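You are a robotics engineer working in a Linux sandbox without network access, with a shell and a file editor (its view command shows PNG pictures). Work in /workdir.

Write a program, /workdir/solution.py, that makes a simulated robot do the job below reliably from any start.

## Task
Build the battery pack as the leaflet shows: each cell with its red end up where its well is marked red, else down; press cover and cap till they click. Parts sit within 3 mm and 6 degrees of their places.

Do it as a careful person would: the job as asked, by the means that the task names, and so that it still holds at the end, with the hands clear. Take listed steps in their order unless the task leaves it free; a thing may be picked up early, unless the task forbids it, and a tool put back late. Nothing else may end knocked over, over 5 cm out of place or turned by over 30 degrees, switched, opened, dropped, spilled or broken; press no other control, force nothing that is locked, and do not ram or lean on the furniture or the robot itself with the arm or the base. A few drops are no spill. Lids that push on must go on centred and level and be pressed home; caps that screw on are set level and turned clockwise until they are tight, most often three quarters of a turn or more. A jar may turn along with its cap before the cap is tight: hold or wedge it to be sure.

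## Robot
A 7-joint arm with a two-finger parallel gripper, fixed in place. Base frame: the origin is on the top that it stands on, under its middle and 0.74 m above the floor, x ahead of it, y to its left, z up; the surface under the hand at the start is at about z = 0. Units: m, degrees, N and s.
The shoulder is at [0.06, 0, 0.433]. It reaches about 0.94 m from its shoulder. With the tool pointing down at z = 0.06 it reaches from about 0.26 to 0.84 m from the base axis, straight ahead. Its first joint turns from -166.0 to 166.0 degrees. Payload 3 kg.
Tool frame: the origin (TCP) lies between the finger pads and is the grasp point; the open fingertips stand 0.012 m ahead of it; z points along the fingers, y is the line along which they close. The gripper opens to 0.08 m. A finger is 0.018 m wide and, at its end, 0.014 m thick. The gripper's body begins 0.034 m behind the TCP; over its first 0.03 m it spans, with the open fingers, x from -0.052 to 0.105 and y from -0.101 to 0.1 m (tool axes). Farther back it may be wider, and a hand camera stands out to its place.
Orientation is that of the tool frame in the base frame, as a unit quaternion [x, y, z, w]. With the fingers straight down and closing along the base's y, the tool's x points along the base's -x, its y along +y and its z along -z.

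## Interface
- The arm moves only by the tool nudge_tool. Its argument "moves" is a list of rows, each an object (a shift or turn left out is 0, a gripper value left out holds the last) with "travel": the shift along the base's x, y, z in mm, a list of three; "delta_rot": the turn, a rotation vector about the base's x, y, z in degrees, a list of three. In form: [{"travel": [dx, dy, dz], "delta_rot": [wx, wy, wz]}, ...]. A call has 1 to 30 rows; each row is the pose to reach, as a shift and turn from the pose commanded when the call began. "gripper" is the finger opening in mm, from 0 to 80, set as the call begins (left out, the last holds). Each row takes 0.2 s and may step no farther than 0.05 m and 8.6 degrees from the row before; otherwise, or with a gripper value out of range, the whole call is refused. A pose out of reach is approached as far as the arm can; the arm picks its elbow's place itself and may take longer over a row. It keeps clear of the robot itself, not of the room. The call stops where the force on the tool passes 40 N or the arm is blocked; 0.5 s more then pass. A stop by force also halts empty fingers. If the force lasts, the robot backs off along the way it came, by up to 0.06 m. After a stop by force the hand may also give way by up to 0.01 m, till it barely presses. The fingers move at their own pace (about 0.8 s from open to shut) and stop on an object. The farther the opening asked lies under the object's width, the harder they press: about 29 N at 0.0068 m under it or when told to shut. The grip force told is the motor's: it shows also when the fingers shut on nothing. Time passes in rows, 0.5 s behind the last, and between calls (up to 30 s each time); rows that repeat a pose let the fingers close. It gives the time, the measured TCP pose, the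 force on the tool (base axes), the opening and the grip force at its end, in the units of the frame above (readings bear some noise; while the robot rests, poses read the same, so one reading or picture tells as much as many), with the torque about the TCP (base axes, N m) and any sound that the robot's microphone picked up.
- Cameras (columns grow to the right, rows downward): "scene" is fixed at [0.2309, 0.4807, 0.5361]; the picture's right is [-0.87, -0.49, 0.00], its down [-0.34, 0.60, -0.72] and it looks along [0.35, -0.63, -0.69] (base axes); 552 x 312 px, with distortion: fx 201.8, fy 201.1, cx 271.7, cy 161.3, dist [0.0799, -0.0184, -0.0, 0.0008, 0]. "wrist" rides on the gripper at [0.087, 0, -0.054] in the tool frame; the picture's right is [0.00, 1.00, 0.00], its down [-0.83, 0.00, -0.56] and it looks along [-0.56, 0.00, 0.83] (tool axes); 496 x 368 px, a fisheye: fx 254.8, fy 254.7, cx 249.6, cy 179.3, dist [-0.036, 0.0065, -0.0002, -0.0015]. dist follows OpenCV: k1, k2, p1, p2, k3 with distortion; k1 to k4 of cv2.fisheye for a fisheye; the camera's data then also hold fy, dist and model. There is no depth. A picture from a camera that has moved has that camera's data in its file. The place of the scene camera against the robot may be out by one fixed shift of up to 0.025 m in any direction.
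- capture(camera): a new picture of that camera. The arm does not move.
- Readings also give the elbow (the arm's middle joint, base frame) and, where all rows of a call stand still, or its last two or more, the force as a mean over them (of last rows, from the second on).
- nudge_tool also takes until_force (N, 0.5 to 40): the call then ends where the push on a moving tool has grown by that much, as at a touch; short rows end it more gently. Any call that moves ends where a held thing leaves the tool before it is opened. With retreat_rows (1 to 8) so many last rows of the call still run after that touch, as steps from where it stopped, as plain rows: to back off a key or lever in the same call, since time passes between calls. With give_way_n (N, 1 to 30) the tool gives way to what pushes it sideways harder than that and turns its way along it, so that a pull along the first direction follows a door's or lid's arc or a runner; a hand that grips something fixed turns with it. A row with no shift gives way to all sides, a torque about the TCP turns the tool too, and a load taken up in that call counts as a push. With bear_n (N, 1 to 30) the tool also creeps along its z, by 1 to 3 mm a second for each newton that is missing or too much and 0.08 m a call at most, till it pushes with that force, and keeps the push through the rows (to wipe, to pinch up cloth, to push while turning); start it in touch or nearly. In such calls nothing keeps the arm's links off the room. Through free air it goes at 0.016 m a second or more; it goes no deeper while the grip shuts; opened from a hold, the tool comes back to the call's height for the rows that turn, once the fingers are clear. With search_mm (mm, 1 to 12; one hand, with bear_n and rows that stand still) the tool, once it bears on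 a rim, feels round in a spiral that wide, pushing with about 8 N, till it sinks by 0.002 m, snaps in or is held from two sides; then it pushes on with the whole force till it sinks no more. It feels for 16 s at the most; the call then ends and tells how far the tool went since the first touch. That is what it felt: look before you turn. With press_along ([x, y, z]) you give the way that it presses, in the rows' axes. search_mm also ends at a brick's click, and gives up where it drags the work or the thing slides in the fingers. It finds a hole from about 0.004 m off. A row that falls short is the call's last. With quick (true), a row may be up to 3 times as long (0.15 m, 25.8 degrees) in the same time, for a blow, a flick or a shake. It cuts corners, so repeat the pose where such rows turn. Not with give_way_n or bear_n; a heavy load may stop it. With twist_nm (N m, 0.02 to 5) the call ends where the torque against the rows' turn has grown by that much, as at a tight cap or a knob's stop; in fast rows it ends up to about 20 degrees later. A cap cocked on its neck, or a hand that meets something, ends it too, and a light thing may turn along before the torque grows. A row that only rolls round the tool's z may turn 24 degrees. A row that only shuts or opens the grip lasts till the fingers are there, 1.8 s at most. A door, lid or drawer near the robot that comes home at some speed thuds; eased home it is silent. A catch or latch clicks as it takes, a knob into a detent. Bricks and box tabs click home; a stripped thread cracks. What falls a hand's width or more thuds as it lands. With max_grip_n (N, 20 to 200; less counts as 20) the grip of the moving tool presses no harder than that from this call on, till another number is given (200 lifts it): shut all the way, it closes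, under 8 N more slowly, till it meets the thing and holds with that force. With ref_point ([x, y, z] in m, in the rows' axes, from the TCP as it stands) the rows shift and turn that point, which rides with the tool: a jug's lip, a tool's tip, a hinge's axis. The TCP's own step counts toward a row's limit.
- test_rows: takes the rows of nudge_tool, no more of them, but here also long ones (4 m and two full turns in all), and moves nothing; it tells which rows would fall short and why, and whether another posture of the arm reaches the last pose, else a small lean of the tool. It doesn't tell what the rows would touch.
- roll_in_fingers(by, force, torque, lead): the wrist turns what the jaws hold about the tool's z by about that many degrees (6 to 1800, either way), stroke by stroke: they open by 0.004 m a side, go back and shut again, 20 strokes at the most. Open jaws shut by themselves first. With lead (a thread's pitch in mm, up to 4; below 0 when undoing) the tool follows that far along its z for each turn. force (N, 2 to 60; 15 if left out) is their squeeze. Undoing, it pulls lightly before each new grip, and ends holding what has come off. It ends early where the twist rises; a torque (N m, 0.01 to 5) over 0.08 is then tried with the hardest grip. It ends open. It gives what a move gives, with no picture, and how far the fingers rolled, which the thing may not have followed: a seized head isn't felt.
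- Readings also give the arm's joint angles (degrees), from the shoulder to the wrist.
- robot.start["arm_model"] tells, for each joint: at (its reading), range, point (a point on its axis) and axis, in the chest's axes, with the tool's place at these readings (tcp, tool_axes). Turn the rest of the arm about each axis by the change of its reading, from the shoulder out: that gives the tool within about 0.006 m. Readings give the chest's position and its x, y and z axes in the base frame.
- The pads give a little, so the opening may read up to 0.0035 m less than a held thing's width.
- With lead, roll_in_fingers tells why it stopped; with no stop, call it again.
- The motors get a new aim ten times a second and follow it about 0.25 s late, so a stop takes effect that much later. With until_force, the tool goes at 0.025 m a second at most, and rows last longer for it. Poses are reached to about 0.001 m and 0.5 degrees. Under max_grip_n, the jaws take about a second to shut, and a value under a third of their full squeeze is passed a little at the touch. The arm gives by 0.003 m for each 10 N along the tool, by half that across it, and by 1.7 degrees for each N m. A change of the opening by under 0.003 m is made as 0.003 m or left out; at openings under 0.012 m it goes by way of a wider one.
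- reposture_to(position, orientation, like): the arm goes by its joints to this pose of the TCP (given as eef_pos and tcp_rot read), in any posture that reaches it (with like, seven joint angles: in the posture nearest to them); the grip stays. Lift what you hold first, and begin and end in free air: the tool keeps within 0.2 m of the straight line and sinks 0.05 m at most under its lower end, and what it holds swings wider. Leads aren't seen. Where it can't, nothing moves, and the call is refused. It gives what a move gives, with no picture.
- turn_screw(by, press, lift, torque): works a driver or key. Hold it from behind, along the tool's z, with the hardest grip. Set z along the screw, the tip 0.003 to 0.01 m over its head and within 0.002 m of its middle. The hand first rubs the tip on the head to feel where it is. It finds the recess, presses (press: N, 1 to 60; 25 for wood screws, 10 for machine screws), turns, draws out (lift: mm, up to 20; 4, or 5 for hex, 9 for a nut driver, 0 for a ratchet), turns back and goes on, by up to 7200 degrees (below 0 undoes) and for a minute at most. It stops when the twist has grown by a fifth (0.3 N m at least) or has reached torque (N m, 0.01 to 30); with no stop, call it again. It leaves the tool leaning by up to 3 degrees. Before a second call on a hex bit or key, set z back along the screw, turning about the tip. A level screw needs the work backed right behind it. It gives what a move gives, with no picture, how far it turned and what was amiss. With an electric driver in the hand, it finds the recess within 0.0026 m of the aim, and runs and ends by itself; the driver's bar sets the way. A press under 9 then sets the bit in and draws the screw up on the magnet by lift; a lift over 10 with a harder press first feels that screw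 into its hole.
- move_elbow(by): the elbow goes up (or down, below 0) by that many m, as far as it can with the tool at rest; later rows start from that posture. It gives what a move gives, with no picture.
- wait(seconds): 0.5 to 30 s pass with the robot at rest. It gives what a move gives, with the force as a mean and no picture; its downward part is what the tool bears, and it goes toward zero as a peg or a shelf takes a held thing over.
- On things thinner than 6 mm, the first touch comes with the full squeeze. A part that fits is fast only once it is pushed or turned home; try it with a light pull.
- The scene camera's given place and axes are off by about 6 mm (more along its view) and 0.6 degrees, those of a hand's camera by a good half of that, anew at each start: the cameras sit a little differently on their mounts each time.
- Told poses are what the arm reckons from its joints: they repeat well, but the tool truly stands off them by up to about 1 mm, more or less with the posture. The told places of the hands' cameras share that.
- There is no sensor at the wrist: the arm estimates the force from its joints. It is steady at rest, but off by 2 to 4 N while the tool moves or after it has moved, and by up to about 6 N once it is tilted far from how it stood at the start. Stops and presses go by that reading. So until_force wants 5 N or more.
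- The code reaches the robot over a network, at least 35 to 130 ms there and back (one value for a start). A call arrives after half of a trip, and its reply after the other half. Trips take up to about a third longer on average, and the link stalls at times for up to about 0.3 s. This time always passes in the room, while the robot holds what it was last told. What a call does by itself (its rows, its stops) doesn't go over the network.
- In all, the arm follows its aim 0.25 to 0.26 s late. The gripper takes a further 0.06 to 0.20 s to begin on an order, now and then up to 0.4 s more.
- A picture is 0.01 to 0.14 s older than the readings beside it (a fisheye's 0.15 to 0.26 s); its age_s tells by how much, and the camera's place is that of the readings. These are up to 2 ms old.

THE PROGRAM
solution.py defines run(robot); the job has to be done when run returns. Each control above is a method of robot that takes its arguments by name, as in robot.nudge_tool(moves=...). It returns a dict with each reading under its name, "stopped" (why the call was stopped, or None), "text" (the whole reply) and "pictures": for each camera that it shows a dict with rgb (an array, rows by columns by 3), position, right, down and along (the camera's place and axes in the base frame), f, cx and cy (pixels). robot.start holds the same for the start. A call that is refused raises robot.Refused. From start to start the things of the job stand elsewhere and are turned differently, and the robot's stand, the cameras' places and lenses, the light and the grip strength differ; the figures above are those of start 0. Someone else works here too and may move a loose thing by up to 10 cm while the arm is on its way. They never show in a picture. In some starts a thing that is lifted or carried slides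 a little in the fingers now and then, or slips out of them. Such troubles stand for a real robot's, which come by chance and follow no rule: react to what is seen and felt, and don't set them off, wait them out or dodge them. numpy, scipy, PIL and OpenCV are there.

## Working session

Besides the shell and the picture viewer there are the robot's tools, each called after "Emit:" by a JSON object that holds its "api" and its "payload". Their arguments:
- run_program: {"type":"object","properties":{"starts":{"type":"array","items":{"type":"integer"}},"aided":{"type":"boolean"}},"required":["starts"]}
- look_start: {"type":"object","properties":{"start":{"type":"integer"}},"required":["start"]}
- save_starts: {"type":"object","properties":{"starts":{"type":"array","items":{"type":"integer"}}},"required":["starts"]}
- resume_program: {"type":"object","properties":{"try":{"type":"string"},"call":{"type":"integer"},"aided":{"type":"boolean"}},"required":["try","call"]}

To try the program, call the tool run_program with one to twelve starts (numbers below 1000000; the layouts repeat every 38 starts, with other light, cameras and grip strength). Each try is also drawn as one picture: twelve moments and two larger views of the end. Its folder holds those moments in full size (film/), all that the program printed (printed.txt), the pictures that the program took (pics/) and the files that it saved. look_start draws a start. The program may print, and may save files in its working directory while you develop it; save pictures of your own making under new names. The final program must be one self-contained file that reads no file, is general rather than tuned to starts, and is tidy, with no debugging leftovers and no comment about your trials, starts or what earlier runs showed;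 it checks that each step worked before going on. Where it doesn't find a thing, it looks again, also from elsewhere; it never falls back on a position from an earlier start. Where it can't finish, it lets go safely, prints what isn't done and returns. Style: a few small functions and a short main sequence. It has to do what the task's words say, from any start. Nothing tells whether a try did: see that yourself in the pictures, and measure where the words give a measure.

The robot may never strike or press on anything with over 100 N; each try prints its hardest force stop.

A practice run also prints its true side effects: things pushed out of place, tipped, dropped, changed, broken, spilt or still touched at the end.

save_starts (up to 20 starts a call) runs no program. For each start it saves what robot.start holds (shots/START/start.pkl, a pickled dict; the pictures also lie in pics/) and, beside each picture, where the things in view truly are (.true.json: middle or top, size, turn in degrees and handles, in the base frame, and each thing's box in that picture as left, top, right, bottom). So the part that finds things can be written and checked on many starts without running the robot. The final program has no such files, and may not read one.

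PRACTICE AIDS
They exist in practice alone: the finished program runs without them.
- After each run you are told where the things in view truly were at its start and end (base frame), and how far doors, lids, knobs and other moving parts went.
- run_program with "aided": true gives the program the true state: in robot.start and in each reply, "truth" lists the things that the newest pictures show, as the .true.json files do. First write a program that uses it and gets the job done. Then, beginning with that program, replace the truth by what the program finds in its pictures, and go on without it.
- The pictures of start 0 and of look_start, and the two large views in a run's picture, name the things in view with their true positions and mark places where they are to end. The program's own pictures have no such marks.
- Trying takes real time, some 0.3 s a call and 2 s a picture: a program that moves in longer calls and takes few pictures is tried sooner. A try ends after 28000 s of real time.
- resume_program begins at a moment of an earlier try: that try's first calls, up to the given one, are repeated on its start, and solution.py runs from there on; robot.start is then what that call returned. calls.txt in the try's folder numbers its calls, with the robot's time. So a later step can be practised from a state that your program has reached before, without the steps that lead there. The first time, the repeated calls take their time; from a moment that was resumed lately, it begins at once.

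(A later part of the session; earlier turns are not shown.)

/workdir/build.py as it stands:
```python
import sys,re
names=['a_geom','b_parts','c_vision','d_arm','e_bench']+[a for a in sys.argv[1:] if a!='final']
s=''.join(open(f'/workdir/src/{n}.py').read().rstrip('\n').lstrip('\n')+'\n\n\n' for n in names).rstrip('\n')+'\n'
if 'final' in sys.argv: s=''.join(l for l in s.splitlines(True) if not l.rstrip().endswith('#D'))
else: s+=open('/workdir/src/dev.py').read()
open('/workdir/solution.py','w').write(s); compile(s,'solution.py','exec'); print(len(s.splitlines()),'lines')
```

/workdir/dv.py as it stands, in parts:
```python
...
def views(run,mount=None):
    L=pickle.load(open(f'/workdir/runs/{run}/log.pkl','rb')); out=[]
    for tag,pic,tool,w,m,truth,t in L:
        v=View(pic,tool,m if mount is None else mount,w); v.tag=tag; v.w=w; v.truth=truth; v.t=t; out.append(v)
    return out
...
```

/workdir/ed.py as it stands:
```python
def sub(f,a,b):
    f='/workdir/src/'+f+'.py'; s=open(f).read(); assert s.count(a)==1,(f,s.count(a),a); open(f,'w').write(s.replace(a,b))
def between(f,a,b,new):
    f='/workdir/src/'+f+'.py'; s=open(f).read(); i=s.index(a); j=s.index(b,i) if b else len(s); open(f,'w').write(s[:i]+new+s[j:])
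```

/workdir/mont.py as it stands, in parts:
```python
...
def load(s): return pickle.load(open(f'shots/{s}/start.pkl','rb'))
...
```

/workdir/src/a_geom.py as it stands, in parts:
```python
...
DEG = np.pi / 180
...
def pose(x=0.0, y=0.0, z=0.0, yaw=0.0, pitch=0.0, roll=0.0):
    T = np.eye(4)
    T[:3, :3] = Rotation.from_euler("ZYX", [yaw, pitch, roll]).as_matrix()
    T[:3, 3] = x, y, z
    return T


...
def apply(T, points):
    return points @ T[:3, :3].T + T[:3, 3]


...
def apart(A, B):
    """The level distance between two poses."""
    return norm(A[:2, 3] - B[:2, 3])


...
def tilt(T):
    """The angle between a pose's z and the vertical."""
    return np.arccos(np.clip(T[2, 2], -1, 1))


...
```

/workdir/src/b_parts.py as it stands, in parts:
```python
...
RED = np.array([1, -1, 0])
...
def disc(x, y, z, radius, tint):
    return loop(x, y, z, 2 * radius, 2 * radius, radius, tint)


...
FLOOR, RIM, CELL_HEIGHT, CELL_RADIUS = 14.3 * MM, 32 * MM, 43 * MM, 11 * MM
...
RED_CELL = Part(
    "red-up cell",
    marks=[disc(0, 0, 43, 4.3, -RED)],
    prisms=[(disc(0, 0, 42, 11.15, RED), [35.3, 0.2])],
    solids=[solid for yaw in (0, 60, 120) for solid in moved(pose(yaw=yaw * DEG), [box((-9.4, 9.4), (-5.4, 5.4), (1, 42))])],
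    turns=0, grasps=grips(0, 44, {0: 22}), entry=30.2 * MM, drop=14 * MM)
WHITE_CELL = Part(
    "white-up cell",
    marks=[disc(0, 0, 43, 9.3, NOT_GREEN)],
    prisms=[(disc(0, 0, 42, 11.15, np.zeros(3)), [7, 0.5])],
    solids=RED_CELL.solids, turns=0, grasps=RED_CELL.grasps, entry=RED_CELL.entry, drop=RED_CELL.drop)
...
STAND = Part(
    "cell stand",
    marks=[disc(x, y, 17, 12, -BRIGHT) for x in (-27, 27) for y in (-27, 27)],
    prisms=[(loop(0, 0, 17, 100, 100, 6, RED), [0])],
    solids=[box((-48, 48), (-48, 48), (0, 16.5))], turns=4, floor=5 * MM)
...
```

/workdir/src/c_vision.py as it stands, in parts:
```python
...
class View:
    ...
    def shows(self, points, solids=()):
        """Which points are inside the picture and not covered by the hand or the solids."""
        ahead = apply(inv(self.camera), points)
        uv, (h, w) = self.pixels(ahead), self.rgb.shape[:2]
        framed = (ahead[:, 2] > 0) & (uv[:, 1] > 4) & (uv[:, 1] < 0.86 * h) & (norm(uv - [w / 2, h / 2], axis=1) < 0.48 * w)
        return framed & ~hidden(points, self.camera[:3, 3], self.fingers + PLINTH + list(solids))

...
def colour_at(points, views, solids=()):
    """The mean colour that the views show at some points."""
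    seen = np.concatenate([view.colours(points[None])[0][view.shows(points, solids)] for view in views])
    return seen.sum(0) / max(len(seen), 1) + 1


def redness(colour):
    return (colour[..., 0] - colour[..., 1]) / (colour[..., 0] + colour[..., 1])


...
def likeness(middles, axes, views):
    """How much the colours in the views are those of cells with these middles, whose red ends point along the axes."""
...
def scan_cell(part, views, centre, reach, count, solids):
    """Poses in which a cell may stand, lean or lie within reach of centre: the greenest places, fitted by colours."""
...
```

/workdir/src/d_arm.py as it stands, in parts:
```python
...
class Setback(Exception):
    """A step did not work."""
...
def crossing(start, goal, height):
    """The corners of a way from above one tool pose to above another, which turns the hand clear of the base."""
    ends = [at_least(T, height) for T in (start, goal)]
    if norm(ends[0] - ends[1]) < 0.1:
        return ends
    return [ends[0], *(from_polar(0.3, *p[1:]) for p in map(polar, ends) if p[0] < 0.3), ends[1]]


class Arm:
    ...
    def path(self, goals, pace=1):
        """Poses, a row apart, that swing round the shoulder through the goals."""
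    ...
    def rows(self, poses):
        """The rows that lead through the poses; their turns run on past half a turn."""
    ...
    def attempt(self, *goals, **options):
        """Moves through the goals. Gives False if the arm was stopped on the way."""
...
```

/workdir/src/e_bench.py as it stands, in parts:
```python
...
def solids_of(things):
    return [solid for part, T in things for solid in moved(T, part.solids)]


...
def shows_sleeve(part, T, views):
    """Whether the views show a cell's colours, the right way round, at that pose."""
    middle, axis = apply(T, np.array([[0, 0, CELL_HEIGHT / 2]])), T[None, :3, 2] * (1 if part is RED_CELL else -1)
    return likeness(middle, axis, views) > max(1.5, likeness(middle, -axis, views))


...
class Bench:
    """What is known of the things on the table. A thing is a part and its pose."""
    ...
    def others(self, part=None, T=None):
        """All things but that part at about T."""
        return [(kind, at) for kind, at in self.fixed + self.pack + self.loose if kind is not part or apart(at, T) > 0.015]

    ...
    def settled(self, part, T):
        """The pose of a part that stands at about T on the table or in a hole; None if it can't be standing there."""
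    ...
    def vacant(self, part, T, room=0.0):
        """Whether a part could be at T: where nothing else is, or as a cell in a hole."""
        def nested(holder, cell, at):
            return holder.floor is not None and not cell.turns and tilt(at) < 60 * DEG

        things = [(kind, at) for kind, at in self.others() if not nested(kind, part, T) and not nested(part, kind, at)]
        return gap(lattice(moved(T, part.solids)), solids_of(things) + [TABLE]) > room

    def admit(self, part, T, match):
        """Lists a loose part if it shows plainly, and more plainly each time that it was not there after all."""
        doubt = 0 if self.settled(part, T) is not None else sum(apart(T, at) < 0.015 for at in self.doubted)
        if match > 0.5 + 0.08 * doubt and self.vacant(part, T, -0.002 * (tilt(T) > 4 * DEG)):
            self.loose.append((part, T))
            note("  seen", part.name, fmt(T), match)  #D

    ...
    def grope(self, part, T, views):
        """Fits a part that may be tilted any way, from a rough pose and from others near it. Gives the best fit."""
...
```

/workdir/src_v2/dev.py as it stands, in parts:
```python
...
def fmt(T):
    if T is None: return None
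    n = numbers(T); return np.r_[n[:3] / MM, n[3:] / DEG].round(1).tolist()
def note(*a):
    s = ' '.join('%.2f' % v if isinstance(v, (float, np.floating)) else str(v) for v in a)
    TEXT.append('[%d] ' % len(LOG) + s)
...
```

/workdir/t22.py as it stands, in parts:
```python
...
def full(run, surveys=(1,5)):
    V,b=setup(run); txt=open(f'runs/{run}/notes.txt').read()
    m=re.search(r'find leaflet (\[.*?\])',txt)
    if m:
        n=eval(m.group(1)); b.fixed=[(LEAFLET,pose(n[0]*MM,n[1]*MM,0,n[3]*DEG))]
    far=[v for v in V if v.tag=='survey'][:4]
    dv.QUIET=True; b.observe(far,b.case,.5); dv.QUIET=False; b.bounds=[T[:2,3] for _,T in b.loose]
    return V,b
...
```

```bash
cd /workdir && cat o1.txt o2.txt | sed 's/np.float64//g' | awk '/^0/{printf "\n%s", $0; next} {printf " |%s", substr($0,5,110)}' | cut -c1-260
```

```text
023_start32 89 white t16 | truth [0.144, 0.211, 0.028] 90 found [ 1. 90.] | cands [((0.87), 0.6), ((0.84), 0.4), ((0.84), 1.7), ((0.83), 1.0), ((0.7), 14.3), ((0.48), 1.1)]
023_start6 18 red t15 | truth [0.477, 0.273, 0.011] 90 found [ 0. 90.] | cands [((0.79), 13.0), ((0.79), 13.0), ((0.59), 2.8), ((0.46), 0.4)]
023_start8 53 white t14 | truth [0.268, 0.323, 0.03] 135 found [ 1. 44.] | cands [((0.74), 1.0), ((0.71), 3.5), ((0.7), 3.1), ((0.68), 11.6)]
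023_start8 64 white t14 | truth [0.268, 0.323, 0.03] 135 found [ 1. 44.] | cands [((0.67), 3.2), ((0.67), 9.7), ((0.48), 0.7)]
023_start32 38 white t16 | cands [((0.61), 1.1), ((0.59), 2.5), ((0.54), 0.5), ((0.51), 0.9)]
022_start28 12 spacer t21 | truth [0.411, 0.245, 0.048] 19 found [ 1. 19.] | cands [((0.95), 2.0), ((0.69), 2.0), ((0.69), 2.0), ((0.48), 2.0), ((0.46), 2.0)]
021_start13 38 red t17 | cands [((0.9), -0.5), ((0.81), 6.1), ((0.8), 4.6), ((0.78), 5.9), ((0.77), 4.5), ((0.75), 5.0), ((0.73), 2.5)
026_start1 18 red t16 | cands [((0.86), 8.9), ((0.85), 9.0), ((0.85), 8.9), ((0.81), 6.4), ((0.81), 6.5), ((0.67), 1.6), ((0.55), 0.9
026_start1 29 red t16 | truth [0.696, 0.133, 0.011] 90 found [ 2. 92.] | cands [((0.84), 13.4), ((0.83), 13.4), ((0.69), 0.0), ((0.61), -0.4)]
026_start1 45 white t17 | PHANTOM [600.9, 206.7, 5.0, 3.1, 0.0, 0.0] [(0.8447562104365864)] | cands [((0.84), 1.7), ((0.76), 2.6), ((0.56), 0.2), ((0.53), -0.0)]
026_start1 56 white t18 | truth [0.447, 0.206, 0.061] 145 MISSED [40.  0.] | cands [((0.74), 3.9), ((0.72), 3.4)]
026_start1 62 link t18 | cands [((0.62), 1.0), ((0.46), 1.0)]
026_start1 68 cover t13 | cands []
026_start1 74 cap t10 | PHANTOM [388.7, 231.3, 51.7, -0.7, -22.5, 3.7] [(0.6233047864523279)] | PHANTOM [334.2, 194.7, 37.2, 20.5, 45.8, 8.0] [(0.5403434024219624)] | PHANTOM [368.8, 230.8, 54.4, 0.4, -50.8, 9.3] [(0.5390286795589903)] | PHANTOM [374.3, 185.2,
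026_start10 18 red t15 | truth [0.418, 0.15, 0.011] 90 found [ 1. 92.] | cands [((0.89), 9.4), ((0.89), 9.4), ((0.89), 9.4), ((0.89), 9.4), ((0.89), 9.4), ((0.85), 1.8), ((0.75), 13.
026_start10 29 red t16 | truth [0.418, 0.15, 0.011] 90 found [ 1. 89.] | cands [((0.85), 6.4), ((0.82), 6.3), ((0.8), 6.6), ((0.71), 9.6), ((0.52), 3.0)]
026_start10 50 white t15 | truth [0.418, 0.15, 0.011] 90 found [ 1. 89.] | truth [0.338, 0.197, 0.039] 180 found [1. 0.] | PHANTOM [519.9, 252.1, 22.1, 6.9, -36.1, 20.4] [(0.5697674418604651)] | cands [((0.8), 2.6), ((0.76), 1.7), ((0.75), 1.7), ((0.73), 6.9),
026_start10 56 white t16 | truth [0.418, 0.15, 0.011] 90 found [ 1. 89.] | truth [0.338, 0.197, 0.039] 180 found [1. 1.] | cands [((0.81), 2.8), ((0.73), 2.1), ((0.73), 6.8), ((0.71), 6.8), ((0.57), 7.8)]
026_start10 62 link t17 | cands [((0.63), 1.0)]
026_start10 68 cover t13 | truth [0.654, 0.03, 0.033] 90 MISSED [258.   0.] | cands []
026_start10 74 cap t9 | PHANTOM [379.3, 287.4, 51.4, 90.2, 2.1, 1.4] [(0.5706283814796416)] | PHANTOM [236.8, 260.7, 59.5, 91.8, -4.7, -1.2] [(0.5544147154705672)] | cands [((0.93), 2.0), ((0.73), 2.0), ((0.64), 2.0), ((0.6), 2.0), ((0.57), 2.0), ((0.55), 2.0)
026_start20 18 red t15 | truth [0.291, 0.325, 0.011] 90 found [ 1. 93.] | cands [((0.83), 2.8), ((0.71), 14.0), ((0.67), 1.4), ((0.6), 1.0), ((0.58), 1.5), ((0.58), 1.1)]
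026_start20 24 red t16 | cands [((0.82), 4.0), ((0.62), -1.3), ((0.59), 6.6), ((0.53), 1.1), ((0.52), 2.0), ((0.46), 1.6)]
026_start20 35 red t16 | truth [0.531, 0.343, 0.011] 90 found [ 1. 92.] | PHANTOM [340.7, 269.0, 64.6, 134.4, 57.6, -41.2] [(0.5287116731119434)] | cands [((0.96), 4.9), ((0.96), 4.9), ((0.88), 7.6), ((0.7), 13.0), ((0.59), 0.2), ((0.53), 1.6), ((0.5), 0.8)
026_start20 46 white t14 | truth [0.531, 0.343, 0.011] 90 found [ 1. 89.] | cands [((0.7), 12.2), ((0.51), 0.1)]
026_start20 52 white t15 | truth [0.291, 0.325, 0.011] 90 found [ 0. 90.] | cands [((0.86), 2.9), ((0.8), 1.9), ((0.69), 13.4), ((0.62), 0.3), ((0.45), 0.0)]
026_start20 58 white t15 | truth [0.243, 0.261, 0.039] 180 found [1. 0.] | truth [0.291, 0.325, 0.011] 90 found [ 1. 89.] | cands [((0.76), 2.5), ((0.71), 7.0), ((0.7), 7.0), ((0.69), 14.8), ((0.65), -0.1), ((0.59), 0.0), ((0.58), 0.
026_start20 64 link t18 | truth [0.336, 0.336, 0.038] 18 found [ 0. 18.] | PHANTOM [323.7, 307.6, 24.1, -113.4, -16.9, -0.2] [(0.6432529836824381)] | cands [((0.91), 1.0), ((0.91), 1.0), ((0.91), 1.0), ((0.64), 1.0), ((0.64), 1.0), ((0.64), 1.0), ((0.46), 1.0
026_start20 70 cover t15 | cands []
026_start20 76 cap t9 | PHANTOM [256.1, 291.1, 32.7, 134.3, -29.8, 6.8] [(0.6074976948485977)] | cands [((0.9), 2.0), ((0.9), 2.0), ((0.61), 2.0), ((0.59), 2.0), ((0.47), 2.0), ((0.46), 2.0), ((0.45), 2.0)]
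026_start3 18 red t15 | truth [0.299, -0.301, 0.011] 90 found [ 1. 89.] | PHANTOM [49.1, -527.7, 0.0, 3.4, 0.0, 0.0] [(0.9010989010989011)] | cands [((0.95), 9.6), ((0.9), 4.4), ((0.81), 4.7), ((0.8), 3.6), ((0.77), 1.3), ((0.77), 2.8), ((0.74), 2.4),
026_start3 24 red t17 | truth [0.124, -0.323, 0.011] 90 found [ 1. 90.] | truth [0.299, -0.301, 0.011] 90 found [ 1. 86.] | cands [((0.92), 9.4), ((0.92), 9.5), ((0.9), 9.2), ((0.88), 8.4), ((0.77), 15.1)]
026_start3 30 red t18 | truth [0.124, -0.323, 0.011] 90 found [ 1. 89.] | truth [0.299, -0.301, 0.011] 90 found [ 1. 87.] | cands [((0.84), 7.0), ((0.83), 7.1), ((0.82), 9.1), ((0.82), 7.0), ((0.8), 12.1), ((0.63), 3.0), ((0.6), 5.4)
026_start3 36 red t15 | truth [0.012, -0.537, 0.011] 90 found [ 1. 92.] | cands [((0.88), 3.7), ((0.88), 3.8), ((0.85), 14.6), ((0.74), 10.6), ((0.69), -1.1), ((0.52), 1.3), ((0.48), 
026_start3 42 white t18 | truth [0.124, -0.323, 0.011] 90 found [ 1. 89.] | truth [0.012, -0.537, 0.011] 90 found [ 1. 89.] | cands [((0.77), 5.9), ((0.71), 7.5), ((0.69), 6.0), ((0.59), 0.0), ((0.53), 2.0), ((0.5), 0.6), ((0.46), 0.9)
026_start3 53 white t14 | truth [0.124, -0.323, 0.011] 90 found [ 2. 89.] | truth [0.155, -0.504, 0.039] 180 found [1. 1.] | truth [0.012, -0.537, 0.011] 90 found [ 1. 89.] | cands [((0.84), 3.1), ((0.71), 10.6), ((0.67), 12.0), ((0.64), 7.0), ((0.64), 7.0), (
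026_start3 59 white t14 | truth [0.124, -0.323, 0.011] 90 found [ 2. 89.] | truth [0.155, -0.504, 0.039] 180 found [1. 1.] | truth [0.012, -0.537, 0.011] 90 found [ 1. 89.] | cands [((0.73), 6.0), ((0.68), 6.3), ((0.68), 6.3), ((0.66), 2.1), ((0.64), 6.0), ((0
026_start3 65 link t19 | cands [((0.56), 1.0)]
026_start3 71 cover t17 | truth [0.327, -0.399, 0.031] 114 MISSED [167.   0.] | cands []
026_start3 77 cap t9 | PHANTOM [316.1, -250.3, 68.2, 14.4, -21.7, -12.4] [(0.771420232833378)] | PHANTOM [276.0, -281.0, 32.2, 137.1, -0.2, -38.5] [(0.5484926708019411)] | cands [((0.85), 2.0), ((0.77), 2.0), ((0.55), 2.0)]
026_start4 18 red t17 | PHANTOM [678.8, 102.2, 16.1, -29.3, 45.3, -3.3] [(0.5789473684210527)] | cands [((1.0), 3.5), ((0.99), 4.5), ((0.99), 4.5), ((0.99), 4.5), ((0.62), 2.5), ((0.58), 2.3)]
026_start4 27 red t20 | truth [0.44, 0.063, 0.011] 90 found [ 1. 92.] | cands [((0.85), 7.0), ((0.85), 6.9), ((0.78), 12.3), ((0.56), 1.2), ((0.54), -0.9)]
026_start4 33 white t19 | truth [0.44, 0.063, 0.011] 90 found [ 2. 91.] | PHANTOM [353.0, 119.1, 58.9, 96.2, 84.3, 100.5] [(0.5060179565766062)] | cands [((0.66), 8.8), ((0.51), 1.6), ((0.5), -0.1)]
026_start4 39 white t19 | truth [0.44, 0.063, 0.011] 90 found [ 1. 91.] | cands [((0.68), 0.5), ((0.64), 12.5)]
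026_start4 50 white t18 | truth [0.44, 0.063, 0.011] 90 found [ 0. 90.] | cands [((0.62), 12.5), ((0.6), 0.0)]
026_start4 56 link t18 | cands [((0.6), 1.0)]
026_start4 62 cover t15 | cands []
026_start4 68 cap t10 | PHANTOM [-53.2, 198.1, 31.2, 113.6, 15.2, -31.5] [(0.6549650123438885)] | PHANTOM [337.8, 313.4, 0.0, 26.5, 0.0, 0.0] [(0.6383940195425962)] | PHANTOM [232.3, 212.5, 55.9, 77.4, -2.6, -4.6] [(0.577438657482465)] | PHANTOM [25.8, 255.8, 
026_start5 20 red t15 | cands [((0.78), 1.3), ((0.77), -0.7), ((0.45), 0.7), ((0.45), 1.7)]
026_start5 26 red t16 | cands [((0.63), -0.9)]
026_start5 37 red t16 | PHANTOM [280.9, 249.0, 24.3, 136.2, 42.8, -34.0] [(0.5848809653108226)] | PHANTOM [516.2, 246.4, 35.3, 69.0, 50.2, 0.2] [(0.5232978286877484)] | cands [((0.61), -0.2), ((0.58), 2.2), ((0.57), -0.0), ((0.52), 2.1), ((0.51), 0.0), ((0.47)
026_start5 43 white t18 | cands [((0.55), -0.2), ((0.5), 0.9)]
026_start5 49 white t16 | cands [((0.79), 2.4), ((0.54), -0.6)]
026_start5 55 white t16 | truth [0.464, 0.248, 0.023] 139 found [ 0. 40.] | cands [((0.9), 1.7), ((0.78), 8.3), ((0.65), 2.5), ((0.6), 11.3)]
026_start5 66 link t16 | cands [((0.62), 1.0)]
026_start5 72 cover t16 | cands [((0.55), 1.0)]
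026_start5 78 cap t9 | PHANTOM [284.9, 291.0, 35.3, 87.7, 3.3, -1.3] [(0.8123309566861107)] | PHANTOM [-151.8, 206.4, 31.1, 93.7, 3.3, -33.4] [(0.7416568994522095)] | PHANTOM [279.9, 399.5, 19.5, 144.6, -45.4, -46.7] [(0.5439100119532371)] | cands [((0.89), 2.
```

```bash
cd /workdir && cat > t32.py <<'EOF'
from t31 import *
dv.QUIET=True
out=[]
for run in sorted(glob.glob('runs/02[23]_*')):
    V=views(run[5:]); r=[]
    for v in V:
        for o in v.truth or []:
            if o['name']=='terminal cap' and o['centre'][2]<.01 and v.tag in('survey','approach','look_around'):
                P=apply(pose(*o['centre'][:2]),disc(0,0,14.8,10,RED)[:,0])
                if v.shows(P).all(): r.append(redness(colour_at(P,[v])))
    w=[]
    for v in V[:12]:
        for o in v.truth or []:
            if o['name']=='cell stand':
                P=apply(pose(*o['centre'][:2]),disc(0,0,17,10,RED)[:,0])
                if v.shows(P).all(): w.append(redness(colour_at(P,[v])))
    if r: print(run[5:],'cap',np.percentile(r,[0,10,50]).round(2),'wood',np.percentile(w,[50,100]).round(2))
V,b=full('026_start1'); vs=V[56:59]; b.loose=[t for t in b.loose if t[0] is STAND]
cells={tuple(o['centre']):o for v in vs for o in v.truth if o['name']=='battery cell'}
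for c,o in cells.items():
    if abs(c[2]-.036)<.002: b.pack.append((RED_CELL if o['tilt']<90 else WHITE_CELL,pose(c[0],c[1],FLOOR)))
for k in range(4):
  G=scan_cell(WHITE_CELL,vs,vs[1].tool,.2,6,solids_of(b.others()))
  for T in G:
    if apart(T,pose(.447,.206))<.04:
        T2,m=b.grope(WHITE_CELL,T,vs); print(fmt(T),round(tilt(T)/DEG),fmt(T2),round(tilt(T2)/DEG),m,b.vacant(WHITE_CELL,T2,-.002))
EOF
python t32.py
```

```text
022_start18 cap [0.32 0.32 0.34] wood [0.11 0.13]
022_start21 cap [0.06 0.09 0.19] wood [0.1  0.15]
022_start23 cap [0.3  0.32 0.34] wood [0.09 0.16]
022_start24 cap [0.28 0.28 0.29] wood [0.09 0.12]
022_start25 cap [0.24 0.25 0.28] wood [0.09 0.14]
022_start26 cap [0.08 0.11 0.23] wood [0.09 0.12]
022_start27 cap [0.23 0.26 0.29] wood [0.08 0.11]
022_start28 cap [0.24 0.24 0.26] wood [0.14 0.16]
022_start29 cap [0.29 0.3  0.31] wood [0.1  0.13]
022_start30 cap [0.29 0.3  0.31] wood [0.1  0.12]
023_start0 cap [0.1  0.11 0.26] wood [0.09 0.15]
023_start2 cap [0.28 0.28 0.31] wood [0.13 0.15]
023_start31 cap [0.16 0.17 0.28] wood [0.1 0.2]
023_start32 cap [0.27 0.27 0.3 ] wood [0.08 0.16]
023_start33 cap [0.26 0.27 0.29] wood [0.09 0.1 ]
023_start34 cap [0.2  0.2  0.22] wood [0.11 0.12]
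023_start35 cap [0.28 0.28 0.29] wood [0.09 0.1 ]
023_start36 cap [0.22 0.28 0.31] wood [0.11 0.13]
023_start37 cap [0.3  0.31 0.32] wood [0.13 0.16]
023_start6 cap [0.28 0.3  0.31] wood [0.1  0.12]
023_start7 cap [0.28 0.29 0.31] wood [0.13 0.13]
023_start8 cap [0.29 0.29 0.29] wood [0.09 0.1 ]
[434.2, 216.8, 45.2, -37.5, 60.3, 0.0] 60 [440.4, 226.7, 42.6, -37.4, 68.7, 22.2] 70 0.3289081495584078 False
[434.5, 217.6, 45.4, -39.6, 61.7, 0.0] 62 [441.8, 227.2, 43.3, -39.5, 69.4, 22.4] 71 0.3327403693998598 False
[439.1, 217.6, 42.8, -51.6, 46.1, -0.0] 46 [448.0, 217.8, 44.0, -79.7, 34.2, 5.5] 35 0.6958775495829648 True
[447.6, 217.5, 42.4, -84.2, 34.9, 0.0] 35 [448.1, 217.8, 44.0, -95.2, 34.5, -3.3] 35 0.6935540478523463 True
```

```bash
cd /workdir && cat > e5.py <<'EOF'
from ed import *
sub('e_bench','''    return likeness(middle, axis, views) > max(1.5, likeness(middle, -axis, views))''',
'''    least = 1.2 + 1.2 * sum(view.shows(middle) for view in views)
    return likeness(middle, axis, views) > max(least, likeness(middle, -axis, views))''')
sub('e_bench','''        """Lists a loose part if it shows plainly, and more plainly each time that it was not there after all."""
        doubt = 0 if self.settled(part, T) is not None else sum(apart(T, at) < 0.015 for at in self.doubted)
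        if match > 0.5 + 0.08 * doubt and self.vacant(part, T, -0.002 * (tilt(T) > 4 * DEG)):
''','''        """Lists a loose part if it shows plainly; in an odd place, the more plainly the oftener it was missed there."""
        odd = self.settled(part, T) is None
        doubt = bool(part.turns) + sum(apart(T, at) < 0.015 for at in self.doubted)
        if match > 0.5 + 0.08 * odd * doubt and self.vacant(part, T, -0.002 * odd):
''')
EOF
python e5.py; cat > src/x_drop.py <<'EOF'
import random
RNG = random.Random()
_cross = Bench.cross
def cross(self, goal, **options):
    arm = self.arm
    if arm.load and sys._getframe(1).f_code.co_name == 'insert' and RNG.random() < (0.4 if not arm.load.turns else OTHERS) and cross.count < 6:
        cross.count += 1
        height = max(0.087 + arm.aim[2, 3], goal[2, 3] + 0.07)
        way = arm.path(crossing(arm.aim, goal, height), 0.6)
        k = RNG.randrange(4, len(way) + 1)
        arm.attempt(*way[:k])
        name, arm.load = arm.load.name, None
        arm.state = arm.robot.nudge_tool(moves=arm.rows([arm.aim] * 3), gripper=80)
        note('DROP', name, k, len(way), fmt(arm.pose)[:3])
        raise Setback('it was dropped')
    return _cross(self, goal, **options)
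cross.count = 0
OTHERS = 0.0
Bench.cross = cross
EOF
python build.py f_job x_drop
```

```text
1186 lines
```

Emit:
{"api": "run_program", "payload": {"starts": [6,8,32,7,3,20], "aided": true}}

```text
start 6: the program ran to its end; ended at 1048 s after 468 calls; force stops 0; side effects: none; picture: runs/027_start6/film.png
truly, at the start (base frame, m): cell spacer middle [0.294, 0.301, 0.026], turned 33.0 degrees; battery cell middle [0.216, 0.044, 0.022], turned -179.0 degrees; battery cell middle [0.226, 0.187, 0.027], turned -177.0 degrees; battery cell middle [0.425, 0.29, 0.022], turned -149.0 degrees; battery cell middle [0.283, 0.135, 0.027], turned -177.0 degrees; battery cell middle [0.538, 0.039, 0.027], turned -165.0 degrees; battery cell middle [0.65, 0.152, 0.022], turned 62.0 degrees; battery cell middle [0.523, 0.091, 0.027], turned -165.0 degrees; battery cell middle [0.704, 0.142, 0.022], turned -172.0 degrees; link board middle [0.428, 0.362, 0.023], turned -18.0 degrees; battery cover middle [0.616, 0.325, 0.036], turned 31.0 degrees; terminal cap middle [0.177, 0.328, 0.008], turned -19.0 degrees; cell stand middle [0.556, 0.072, 0.009], turned 15.0 degrees; battery case middle [0.463, 0.2, 0.021], turned 0.0 degrees
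truly, at the end (base frame, m): cell spacer middle [0.46, 0.199, 0.04], turned 0.0 degrees; battery cell middle [0.473, 0.211, 0.036], turned -59.0 degrees; battery cell middle [0.226, 0.187, 0.027], turned -177.0 degrees; battery cell middle [0.421, 0.213, 0.036], turned 122.0 degrees; battery cell middle [0.283, 0.135, 0.027], turned -177.0 degrees; battery cell middle [0.538, 0.039, 0.027], turned -165.0 degrees; battery cell middle [0.35, 0.271, 0.022], turned -62.0 degrees; battery cell middle [0.523, 0.091, 0.027], turned -165.0 degrees; battery cell middle [0.447, 0.186, 0.036], turned -97.0 degrees; link board middle [0.428, 0.362, 0.023], turned -18.0 degrees; battery cover middle [0.616, 0.325, 0.036], turned 31.0 degrees; terminal cap middle [0.177, 0.328, 0.008], turned -19.0 degrees; battery case middle [0.462, 0.2, 0.021], turned 0.0 degrees; battery pack leaflet middle [0.498, 0.532, 0.133], turned 0.0 degrees; cell stand middle [0.556, 0.072, 0.009], turned 15.0 degrees; upper drill shell middle [0.853, 0.221, 0.015], turned 0.0 degrees
Trying again, as it was dropped.
solution.py:914: UserWarning: Gimbal lock detected. Setting third angle to zero since it is not possible to uniquely determine all angles.
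  note("  plan", part.name, fmt(starts[start]), "grasp", fmt(grasp.tool @ DOWN), "cost", take[best, start], put[best, seat], "unreached", np.isinf(take).sum(), np.isinf(put).sum(), "twists", np.round([polar(P @ grasp.tool)[3] / DEG for P in (starts[start], seats[seat])]))  #D
Trying again, as the red-up cell slipped from the fingers.
Trying again, as it was dropped.
Trying again, as the red-up cell slipped from the fingers.
Trying again, as the red-up cell is not where it was seen.
Trying again, as it was dropped.
Trying again, as the red-up cell slipped from the fingers.
Trying again, as the red-up cell slipped from the fingers.
Trying again, as no red-up cell was found.
Trying again, as no red-up cell was found.
Trying again, as no red-up cell was found.
Trying again, as no red-up cell was found.
Stopped, as the red-up cell could not be put in. Still to be put in: cover, link board, red-up cell, white-up cell, cap.

start 8: the program ran to its end; ended at 1380 s after 525 calls; force stops 0; side effects: none; picture: runs/027_start8/film.png
truly, at the start (base frame, m): cell spacer middle [-0.004, 0.506, 0.026], turned -142.0 degrees; battery cell middle [0.074, 0.311, 0.022], turned -135.0 degrees; battery cell middle [0.189, 0.329, 0.027], turned -146.0 degrees; battery cell middle [0.062, 0.401, 0.022], turned 58.0 degrees; battery cell middle [0.264, 0.315, 0.027], turned -146.0 degrees; battery cell middle [0.33, 0.545, 0.027], turned -125.0 degrees; battery cell middle [0.487, 0.573, 0.022], turned -62.0 degrees; battery cell middle [0.286, 0.576, 0.027], turned -125.0 degrees; battery cell middle [0.195, 0.658, 0.022], turned 30.0 degrees; link board middle [0.124, 0.61, 0.023], turned -7.0 degrees; battery cover middle [0.277, 0.746, 0.036],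 turned 130.0 degrees; terminal cap middle [-0.139, 0.295, 0.008], turned -8.0 degrees; battery case middle [0.186, 0.468, 0.021], turned 45.0 degrees; cell stand middle [0.226, 0.322, 0.009], turned 34.0 degrees; battery pack leaflet middle [0.032, 0.77, 0.133], turned 45.0 degrees
truly, at the end (base frame, m): cell spacer middle [0.185, 0.467, 0.04], turned -135.0 degrees; battery cell middle [0.186, 0.448, 0.036], turned 148.0 degrees; battery cell middle [0.189, 0.329, 0.027], turned -146.0 degrees; battery cell middle [0.149, 0.449, 0.036], turned 103.0 degrees; battery cell middle [0.264, 0.315, 0.027], turned -146.0 degrees; battery cell middle [0.33, 0.545, 0.027], turned -125.0 degrees; battery cell middle [0.186, 0.485, 0.036], turned -16.0 degrees; battery cell middle [0.286, 0.576, 0.027], turned -125.0 degrees; battery cell middle [0.148, 0.706, 0.011], turned -76.0 degrees; link board middle [0.123, 0.609, 0.023], turned -7.0 degrees; battery cover middle [0.277, 0.746, 0.036], turned 130.0 degrees; terminal cap middle [-0.139, 0.295, 0.008], turned -8.0 degrees; battery case middle [0.186, 0.469, 0.021], turned 45.0 degrees; cell stand middle [0.324, 0.583, 0.009], turned 55.0 degrees; battery pack leaflet middle [0.03, 0.773, 0.133], turned 44.0 degrees; cell stand middle [0.226, 0.322, 0.009], turned 34.0 degrees
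Trying again, as the red-up cell slipped from the fingers.
Trying again, as the red-up cell slipped from the fingers.
Trying again, as the hand met something over the red-up cell.
Trying again, as something is in the way of the red-up cell.
Trying again, as something is in the way of the red-up cell.
Trying again, as no red-up cell was found.
Trying again, as no red-up cell was found.
Trying again, as no red-up cell was found.
Trying again, as no red-up cell was found.
Trying again, as no red-up cell was found.
Trying again, as no red-up cell was found.
Trying again, as no red-up cell was found.
Trying again, as no red-up cell was found.
Trying again, as no red-up cell was found.
Stopped, as the red-up cell could not be put in. Still to be put in: cover, link board, red-up cell, white-up cell, cap.

start 32: the program ran to its end; ended at 444 s after 316 calls; force stops 0; side effects: bp cell2 is still touched; picture: runs/027_start32/film.png
truly, at the start (base frame, m): cell spacer middle [0.321, 0.089, 0.026], turned 36.0 degrees; battery cell middle [0.229, 0.078, 0.022], turned -34.0 degrees; battery cell middle [0.081, 0.27, 0.027], turned -167.0 degrees; battery cell middle [0.304, 0.356, 0.022], turned -78.0 degrees; battery cell middle [0.146, 0.23, 0.027], turned -167.0 degrees; battery cell middle [0.452, 0.16, 0.027], turned 172.0 degrees; battery cell middle [0.419, -0.025, 0.022], turned 145.0 degrees; battery cell middle [0.46, 0.213, 0.027], turned 172.0 degrees; battery cell middle [0.594, 0.196, 0.022], turned -50.0 degrees; link board middle [0.126, 0.367, 0.023], turned -13.0 degrees; battery cover middle [0.529, 0.387, 0.036], turned 13.0 degrees; terminal cap middle [-0.019, 0.409, 0.008], turned 39.0 degrees; battery case middle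 [0.313, 0.25, 0.021], turned 0.0 degrees; battery pack leaflet middle [0.236, 0.552, 0.133], turned -1.0 degrees; cell stand middle [0.483, 0.182, 0.009], turned -8.0 degrees; cell stand middle [0.113, 0.25, 0.009], turned 13.0 degrees
truly, at the end (base frame, m): cell spacer middle [0.309, 0.249, 0.04], turned 0.0 degrees; battery cell middle [0.081, 0.27, 0.027], turned -167.0 degrees; battery cell middle [0.146, 0.23, 0.051], turned -166.0 degrees; battery cell middle [0.452, 0.159, 0.027], turned 172.0 degrees; battery cell middle [0.271, 0.237, 0.036], turned 146.0 degrees; link board middle [0.126, 0.367, 0.023], turned -13.0 degrees; battery cover middle [0.529, 0.387, 0.036], turned 13.0 degrees; terminal cap middle [-0.019, 0.409, 0.008], turned 39.0 degrees; cell stand middle [0.113, 0.25, 0.009], turned 13.0 degrees; battery case middle [0.313, 0.249, 0.021], turned 0.0 degrees; battery pack leaflet middle [0.236, 0.552, 0.133], turned -1.0 degrees; cell stand middle [0.483, 0.182, 0.009], turned -8.0 degrees
Trying again, as it was dropped.
Trying again, as it was dropped.
Trying again, as it was dropped.
Trying again, as the arm fell short.
Trying again, as the hand can't get at the white-up cell.
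Trying again, as the hand can't get at the white-up cell.
Trying again, as the hand can't get at the white-up cell.
Trying again, as the hand can't get at the white-up cell.
Trying again, as the hand can't get at the white-up cell.
Trying again, as the hand can't get at the white-up cell.
Trying again, as the hand can't get at the white-up cell.
Trying again, as the hand can't get at the white-up cell.
Trying again, as the hand can't get at the white-up cell.
Trying again, as the hand can't get at the white-up cell.
Trying again, as the hand can't get at the white-up cell.
Trying again, as the hand can't get at the white-up cell.
Trying again, as the hand can't get at the white-up cell.
Trying again, as the hand can't get at the white-up cell.
Trying again, as the hand can't get at the white-up cell.
Stopped, as the white-up cell could not be put in. Still to be put in: cover, link board, white-up cell, cap.

start 7: the program ran to its end; ended at 1016 s after 470 calls; force stops 0; side effects: none; picture: runs/027_start7/film.png
truly, at the start (base frame, m): cell spacer middle [0.579, 0.261, 0.026], turned 136.0 degrees; battery cell middle [0.356, 0.199, 0.022], turned -13.0 degrees; battery cell middle [0.3, 0.095, 0.027], turned 39.0 degrees; battery cell middle [0.487, -0.02, 0.022], turned 37.0 degrees; battery cell middle [0.224, 0.103, 0.027], turned 39.0 degrees; battery cell middle [0.172, -0.089, 0.027], turned 15.0 degrees; battery cell middle [0.097, -0.225, 0.022], turned 36.0 degrees; battery cell middle [0.186, -0.142, 0.027], turned 15.0 degrees; battery cell middle [0.172, -0.246, 0.022], turned 30.0 degrees; link board middle [0.391, -0.124, 0.023], turned 61.0 degrees; battery cover middle [0.244, -0.273, 0.036], turned 51.0 degrees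; terminal cap middle [0.611, 0.053, 0.008], turned -120.0 degrees; cell stand middle [0.262, 0.099, 0.009], turned -141.0 degrees; battery case middle [0.309, -0.044, 0.021], turned -135.0 degrees
truly, at the end (base frame, m): cell spacer middle [0.31, -0.044, 0.04], turned 45.0 degrees; battery cell middle [0.31, -0.062, 0.036], turned -48.0 degrees; battery cell middle [0.3, 0.095, 0.027], turned 39.0 degrees; battery cell middle [0.347, -0.025, 0.036], turned 23.0 degrees; battery cell middle [0.224, 0.103, 0.027], turned 39.0 degrees; battery cell middle [0.172, -0.089, 0.027], turned 15.0 degrees; battery cell middle [0.349, -0.116, 0.011], turned -176.0 degrees; battery cell middle [0.186, -0.142, 0.027], turned 15.0 degrees; battery cell middle [0.31, -0.026, 0.036], turned 136.0 degrees; link board middle [0.392, -0.125, 0.023], turned 63.0 degrees; battery cover middle [0.247, -0.275, 0.036], turned 51.0 degrees; terminal cap middle [0.611, 0.053, 0.008], turned -120.0 degrees; cell stand middle [0.153, -0.122, 0.009], turned -165.0 degrees; upper drill shell middle [0.048, -0.335, 0.015], turned -135.0 degrees; battery pack leaflet middle [0.54, -0.271, 0.133], turned -135.0 degrees; battery case middle [0.309, -0.045, 0.021], turned -135.0 degrees
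Trying again, as it was dropped.
Trying again, as the arm fell short.
Trying again, as the arm fell short.
Trying again, as it was dropped.
Trying again, as it was dropped.
Trying again, as it was dropped.
Trying again, as something is in the way of the red-up cell.
Trying again, as the arm fell short.
Trying again, as the red-up cell is no longer where it was.
solution.py:914: UserWarning: Gimbal lock detected. Setting third angle to zero since it is not possible to uniquely determine all angles.
  note("  plan", part.name, fmt(starts[start]), "grasp", fmt(grasp.tool @ DOWN), "cost", take[best, start], put[best, seat], "unreached", np.isinf(take).sum(), np.isinf(put).sum(), "twists", np.round([polar(P @ grasp.tool)[3] / DEG for P in (starts[start], seats[seat])]))  #D
Trying again, as the red-up cell is no longer where it was.
Trying again, as no red-up cell was found.
Trying again, as the red-up cell is no longer where it was.
Trying again, as no red-up cell was found.
Stopped, as the red-up cell could not be put in. Still to be put in: cover, link board, red-up cell, white-up cell, cap.

start 3: the program ran to its end; ended at 809 s after 941 calls; force stops 0; side effects: bp cell4 is still touched; picture: runs/027_start3/film.png
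truly, at the start (base frame, m): cell spacer middle [0.23, -0.162, 0.026], turned 92.0 degrees; battery cell middle [0.13, -0.245, 0.022], turned -112.0 degrees; battery cell middle [0.072, -0.255, 0.027], turned 88.0 degrees; battery cell middle [0.263, -0.322, 0.022], turned 14.0 degrees; battery cell middle [0.016, -0.307, 0.027], turned 88.0 degrees; battery cell middle [0.147, -0.526, 0.027], turned 117.0 degrees; battery cell middle [0.024, -0.465, 0.022], turned -59.0 degrees; battery cell middle [0.195, -0.502, 0.027], turned 117.0 degrees; battery cell middle [0.055, -0.521, 0.022], turned 159.0 degrees; link board middle [0.328, -0.447, 0.023], turned -106.0 degrees; battery cover middle [0.384, -0.587, 0.036], turned -39.0 degrees; terminal cap middle [0.354, -0.06, 0.008], turned 37.0 degrees; cell stand middle [0.183, -0.538, 0.009], turned -63.0 degrees; cell stand middle [0.044, -0.281, 0.009], turned -92.0 degrees; battery case middle [0.2, -0.363, 0.021], turned -90.0 degrees
truly, at the end (base frame, m): cell spacer middle [0.199, -0.361, 0.04], turned 90.0 degrees; battery cell middle [0.186, -0.348, 0.036], turned -82.0 degrees; battery cell middle [0.211, -0.348, 0.036], turned 4.0 degrees; battery cell middle [0.212, -0.322, 0.036], turned 44.0 degrees; battery cell middle [0.016, -0.307, 0.027], turned 88.0 degrees; battery cell middle [0.122, -0.425, 0.241], turned 101.0 degrees; battery cell middle [0.211, -0.374, 0.036], turned 2.0 degrees; battery cell middle [0.185, -0.322, 0.036], turned 117.0 degrees; battery cell middle [0.186, -0.4, 0.036], turned -102.0 degrees; link board middle [0.328, -0.447, 0.023], turned -106.0 degrees; battery cover middle [0.384, -0.587, 0.036], turned -39.0 degrees; terminal cap middle [0.354, -0.06, 0.008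], turned 37.0 degrees; battery case middle [0.199, -0.363, 0.021], turned -90.0 degrees; cell stand middle [0.183, -0.538, 0.009], turned -63.0 degrees; cell stand middle [0.044, -0.281, 0.009], turned -92.0 degrees; upper drill shell middle [0.221, -0.753, 0.015], turned -90.0 degrees
Trying again, as it was dropped.
Trying again, as it was dropped.
Trying again, as it was dropped.
Trying again, as it was dropped.
Trying again, as it was dropped.
solution.py:914: UserWarning: Gimbal lock detected. Setting third angle to zero since it is not possible to uniquely determine all angles.
  note("  plan", part.name, fmt(starts[start]), "grasp", fmt(grasp.tool @ DOWN), "cost", take[best, start], put[best, seat], "unreached", np.isinf(take).sum(), np.isinf(put).sum(), "twists", np.round([polar(P @ grasp.tool)[3] / DEG for P in (starts[start], seats[seat])]))  #D
Trying again, as it was dropped.
Trying again, as the white-up cell is not where it was seen.
Trying again, as the arm fell short.
Trying again, as the hand can't get at the white-up cell.
Trying again, as the hand can't get at the white-up cell.
Trying again, as the hand can't get at the white-up cell.
Trying again, as the hand can't get at the white-up cell.
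Stopped, as the white-up cell could not be put in. Still to be put in: cover, link board, white-up cell, cap.

start 20: the program ran to its end; ended at 1580 s after 621 calls; force stops 0; side effects: none; picture: runs/027_start20/film.png
truly, at the start (base frame, m): cell spacer middle [0.379, 0.116, 0.026], turned -42.0 degrees; battery cell middle [0.322, 0.014, 0.022], turned -139.0 degrees; battery cell middle [0.223, 0.255, 0.027], turned -180.0 degrees; battery cell middle [0.304, 0.361, 0.022], turned -179.0 degrees; battery cell middle [0.277, 0.201, 0.027], turned -180.0 degrees; battery cell middle [0.543, 0.208, 0.027], turned -173.0 degrees; battery cell middle [0.602, 0.094, 0.022], turned 27.0 degrees; battery cell middle [0.535, 0.262, 0.027], turned -173.0 degrees; battery cell middle [0.675, 0.325, 0.022], turned -116.0 degrees; link board middle [0.225, 0.39, 0.023], turned 119.0 degrees; battery cover middle [0.465, 0.378, 0.036], turned -175.0 degrees; terminal cap middle [0.077, 0.249, 0.008], turned -95.0 degrees; cell stand middle [0.566, 0.238, 0.009], turned 7.0 degrees; battery case middle [0.413, 0.25, 0.021], turned 0.0 degrees; cell stand middle [0.25, 0.228, 0.009], turned 0.0 degrees; battery pack leaflet middle [0.487, 0.575, 0.133], turned 2.0 degrees
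truly, at the end (base frame, m): cell spacer middle [0.411, 0.248, 0.04], turned -180.0 degrees; battery cell middle [0.424, 0.261, 0.036], turned -107.0 degrees; battery cell middle [0.424, 0.336, 0.022], turned -171.0 degrees; battery cell middle [0.372, 0.262, 0.036], turned -149.0 degrees; battery cell middle [0.424, 0.236, 0.036], turned -178.0 degrees; battery cell middle [0.398, 0.261, 0.036], turned -144.0 degrees; battery cell middle [0.398, 0.235, 0.035], turned 56.0 degrees; battery cell middle [0.372, 0.235, 0.035], turned -172.0 degrees; battery cell middle [0.451, 0.235, 0.036], turned -56.0 degrees; link board middle [0.225, 0.39, 0.023], turned 119.0 degrees; battery cover middle [0.465, 0.382, 0.036], turned -178.0 degrees; terminal cap middle [0.077, 0.249, 0.008], turned -95.0 degrees; cell stand middle [0.566, 0.238, 0.009], turned 8.0 degrees; battery case middle [0.413, 0.249, 0.021], turned 0.0 degrees; battery pack leaflet middle [0.487, 0.575, 0.133], turned 2.0 degrees; upper drill shell middle [0.803, 0.27, 0.015], turned 0.0 degrees
Trying again, as it was dropped.
Trying again, as stopped in row 1: the force on the tool changed by as much as was asked.
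Trying again, as stopped in row 2: the force on the tool changed by as much as was asked.
Trying again, as stopped in row 2: the force on the tool changed by as much as was asked.
Trying again, as no white-up cell was found.
Trying again, as no white-up cell was found.
Trying again, as the hand can't get at the white-up cell.
Trying again, as the white-up cell is no longer where it was.
Trying again, as no white-up cell was found.
Trying again, as no white-up cell was found.
Trying again, as no white-up cell was found.
Trying again, as no white-up cell was found.
Trying again, as no white-up cell was found.
Trying again, as no white-up cell was found.
Trying again, as no white-up cell was found.
Stopped, as the white-up cell could not be put in. Still to be put in: cover, link board, white-up cell, cap.
```

```bash
cd /workdir && cat > n.sh <<'EOF'
#!/bin/bash
# n.sh run from to
awk -v a=$2 -v b=$3 '{n=substr($1,2,length($1)-2)+0} n>=a && n<=b' runs/$1/notes.txt | grep -v -E "${4:-  seen|track|in hand|lowered|seated|peck|unwound|cand|gripper': 0.0}" | sed "s/{'out of reach, approached as far as the arm can': //; s/(1 is at the shoulder)//" | cut -c1-${5:-200}
EOF
chmod +x n.sh; ./n.sh 027_start6 15 120 | head -60
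```

```text
./n.sh: line 3: unexpected EOF while looking for matching `''
```

```bash
cd /workdir && ./n.sh 027_start8 15 70 | head -50
```

```text
./n.sh: line 3: unexpected EOF while looking for matching `''
```

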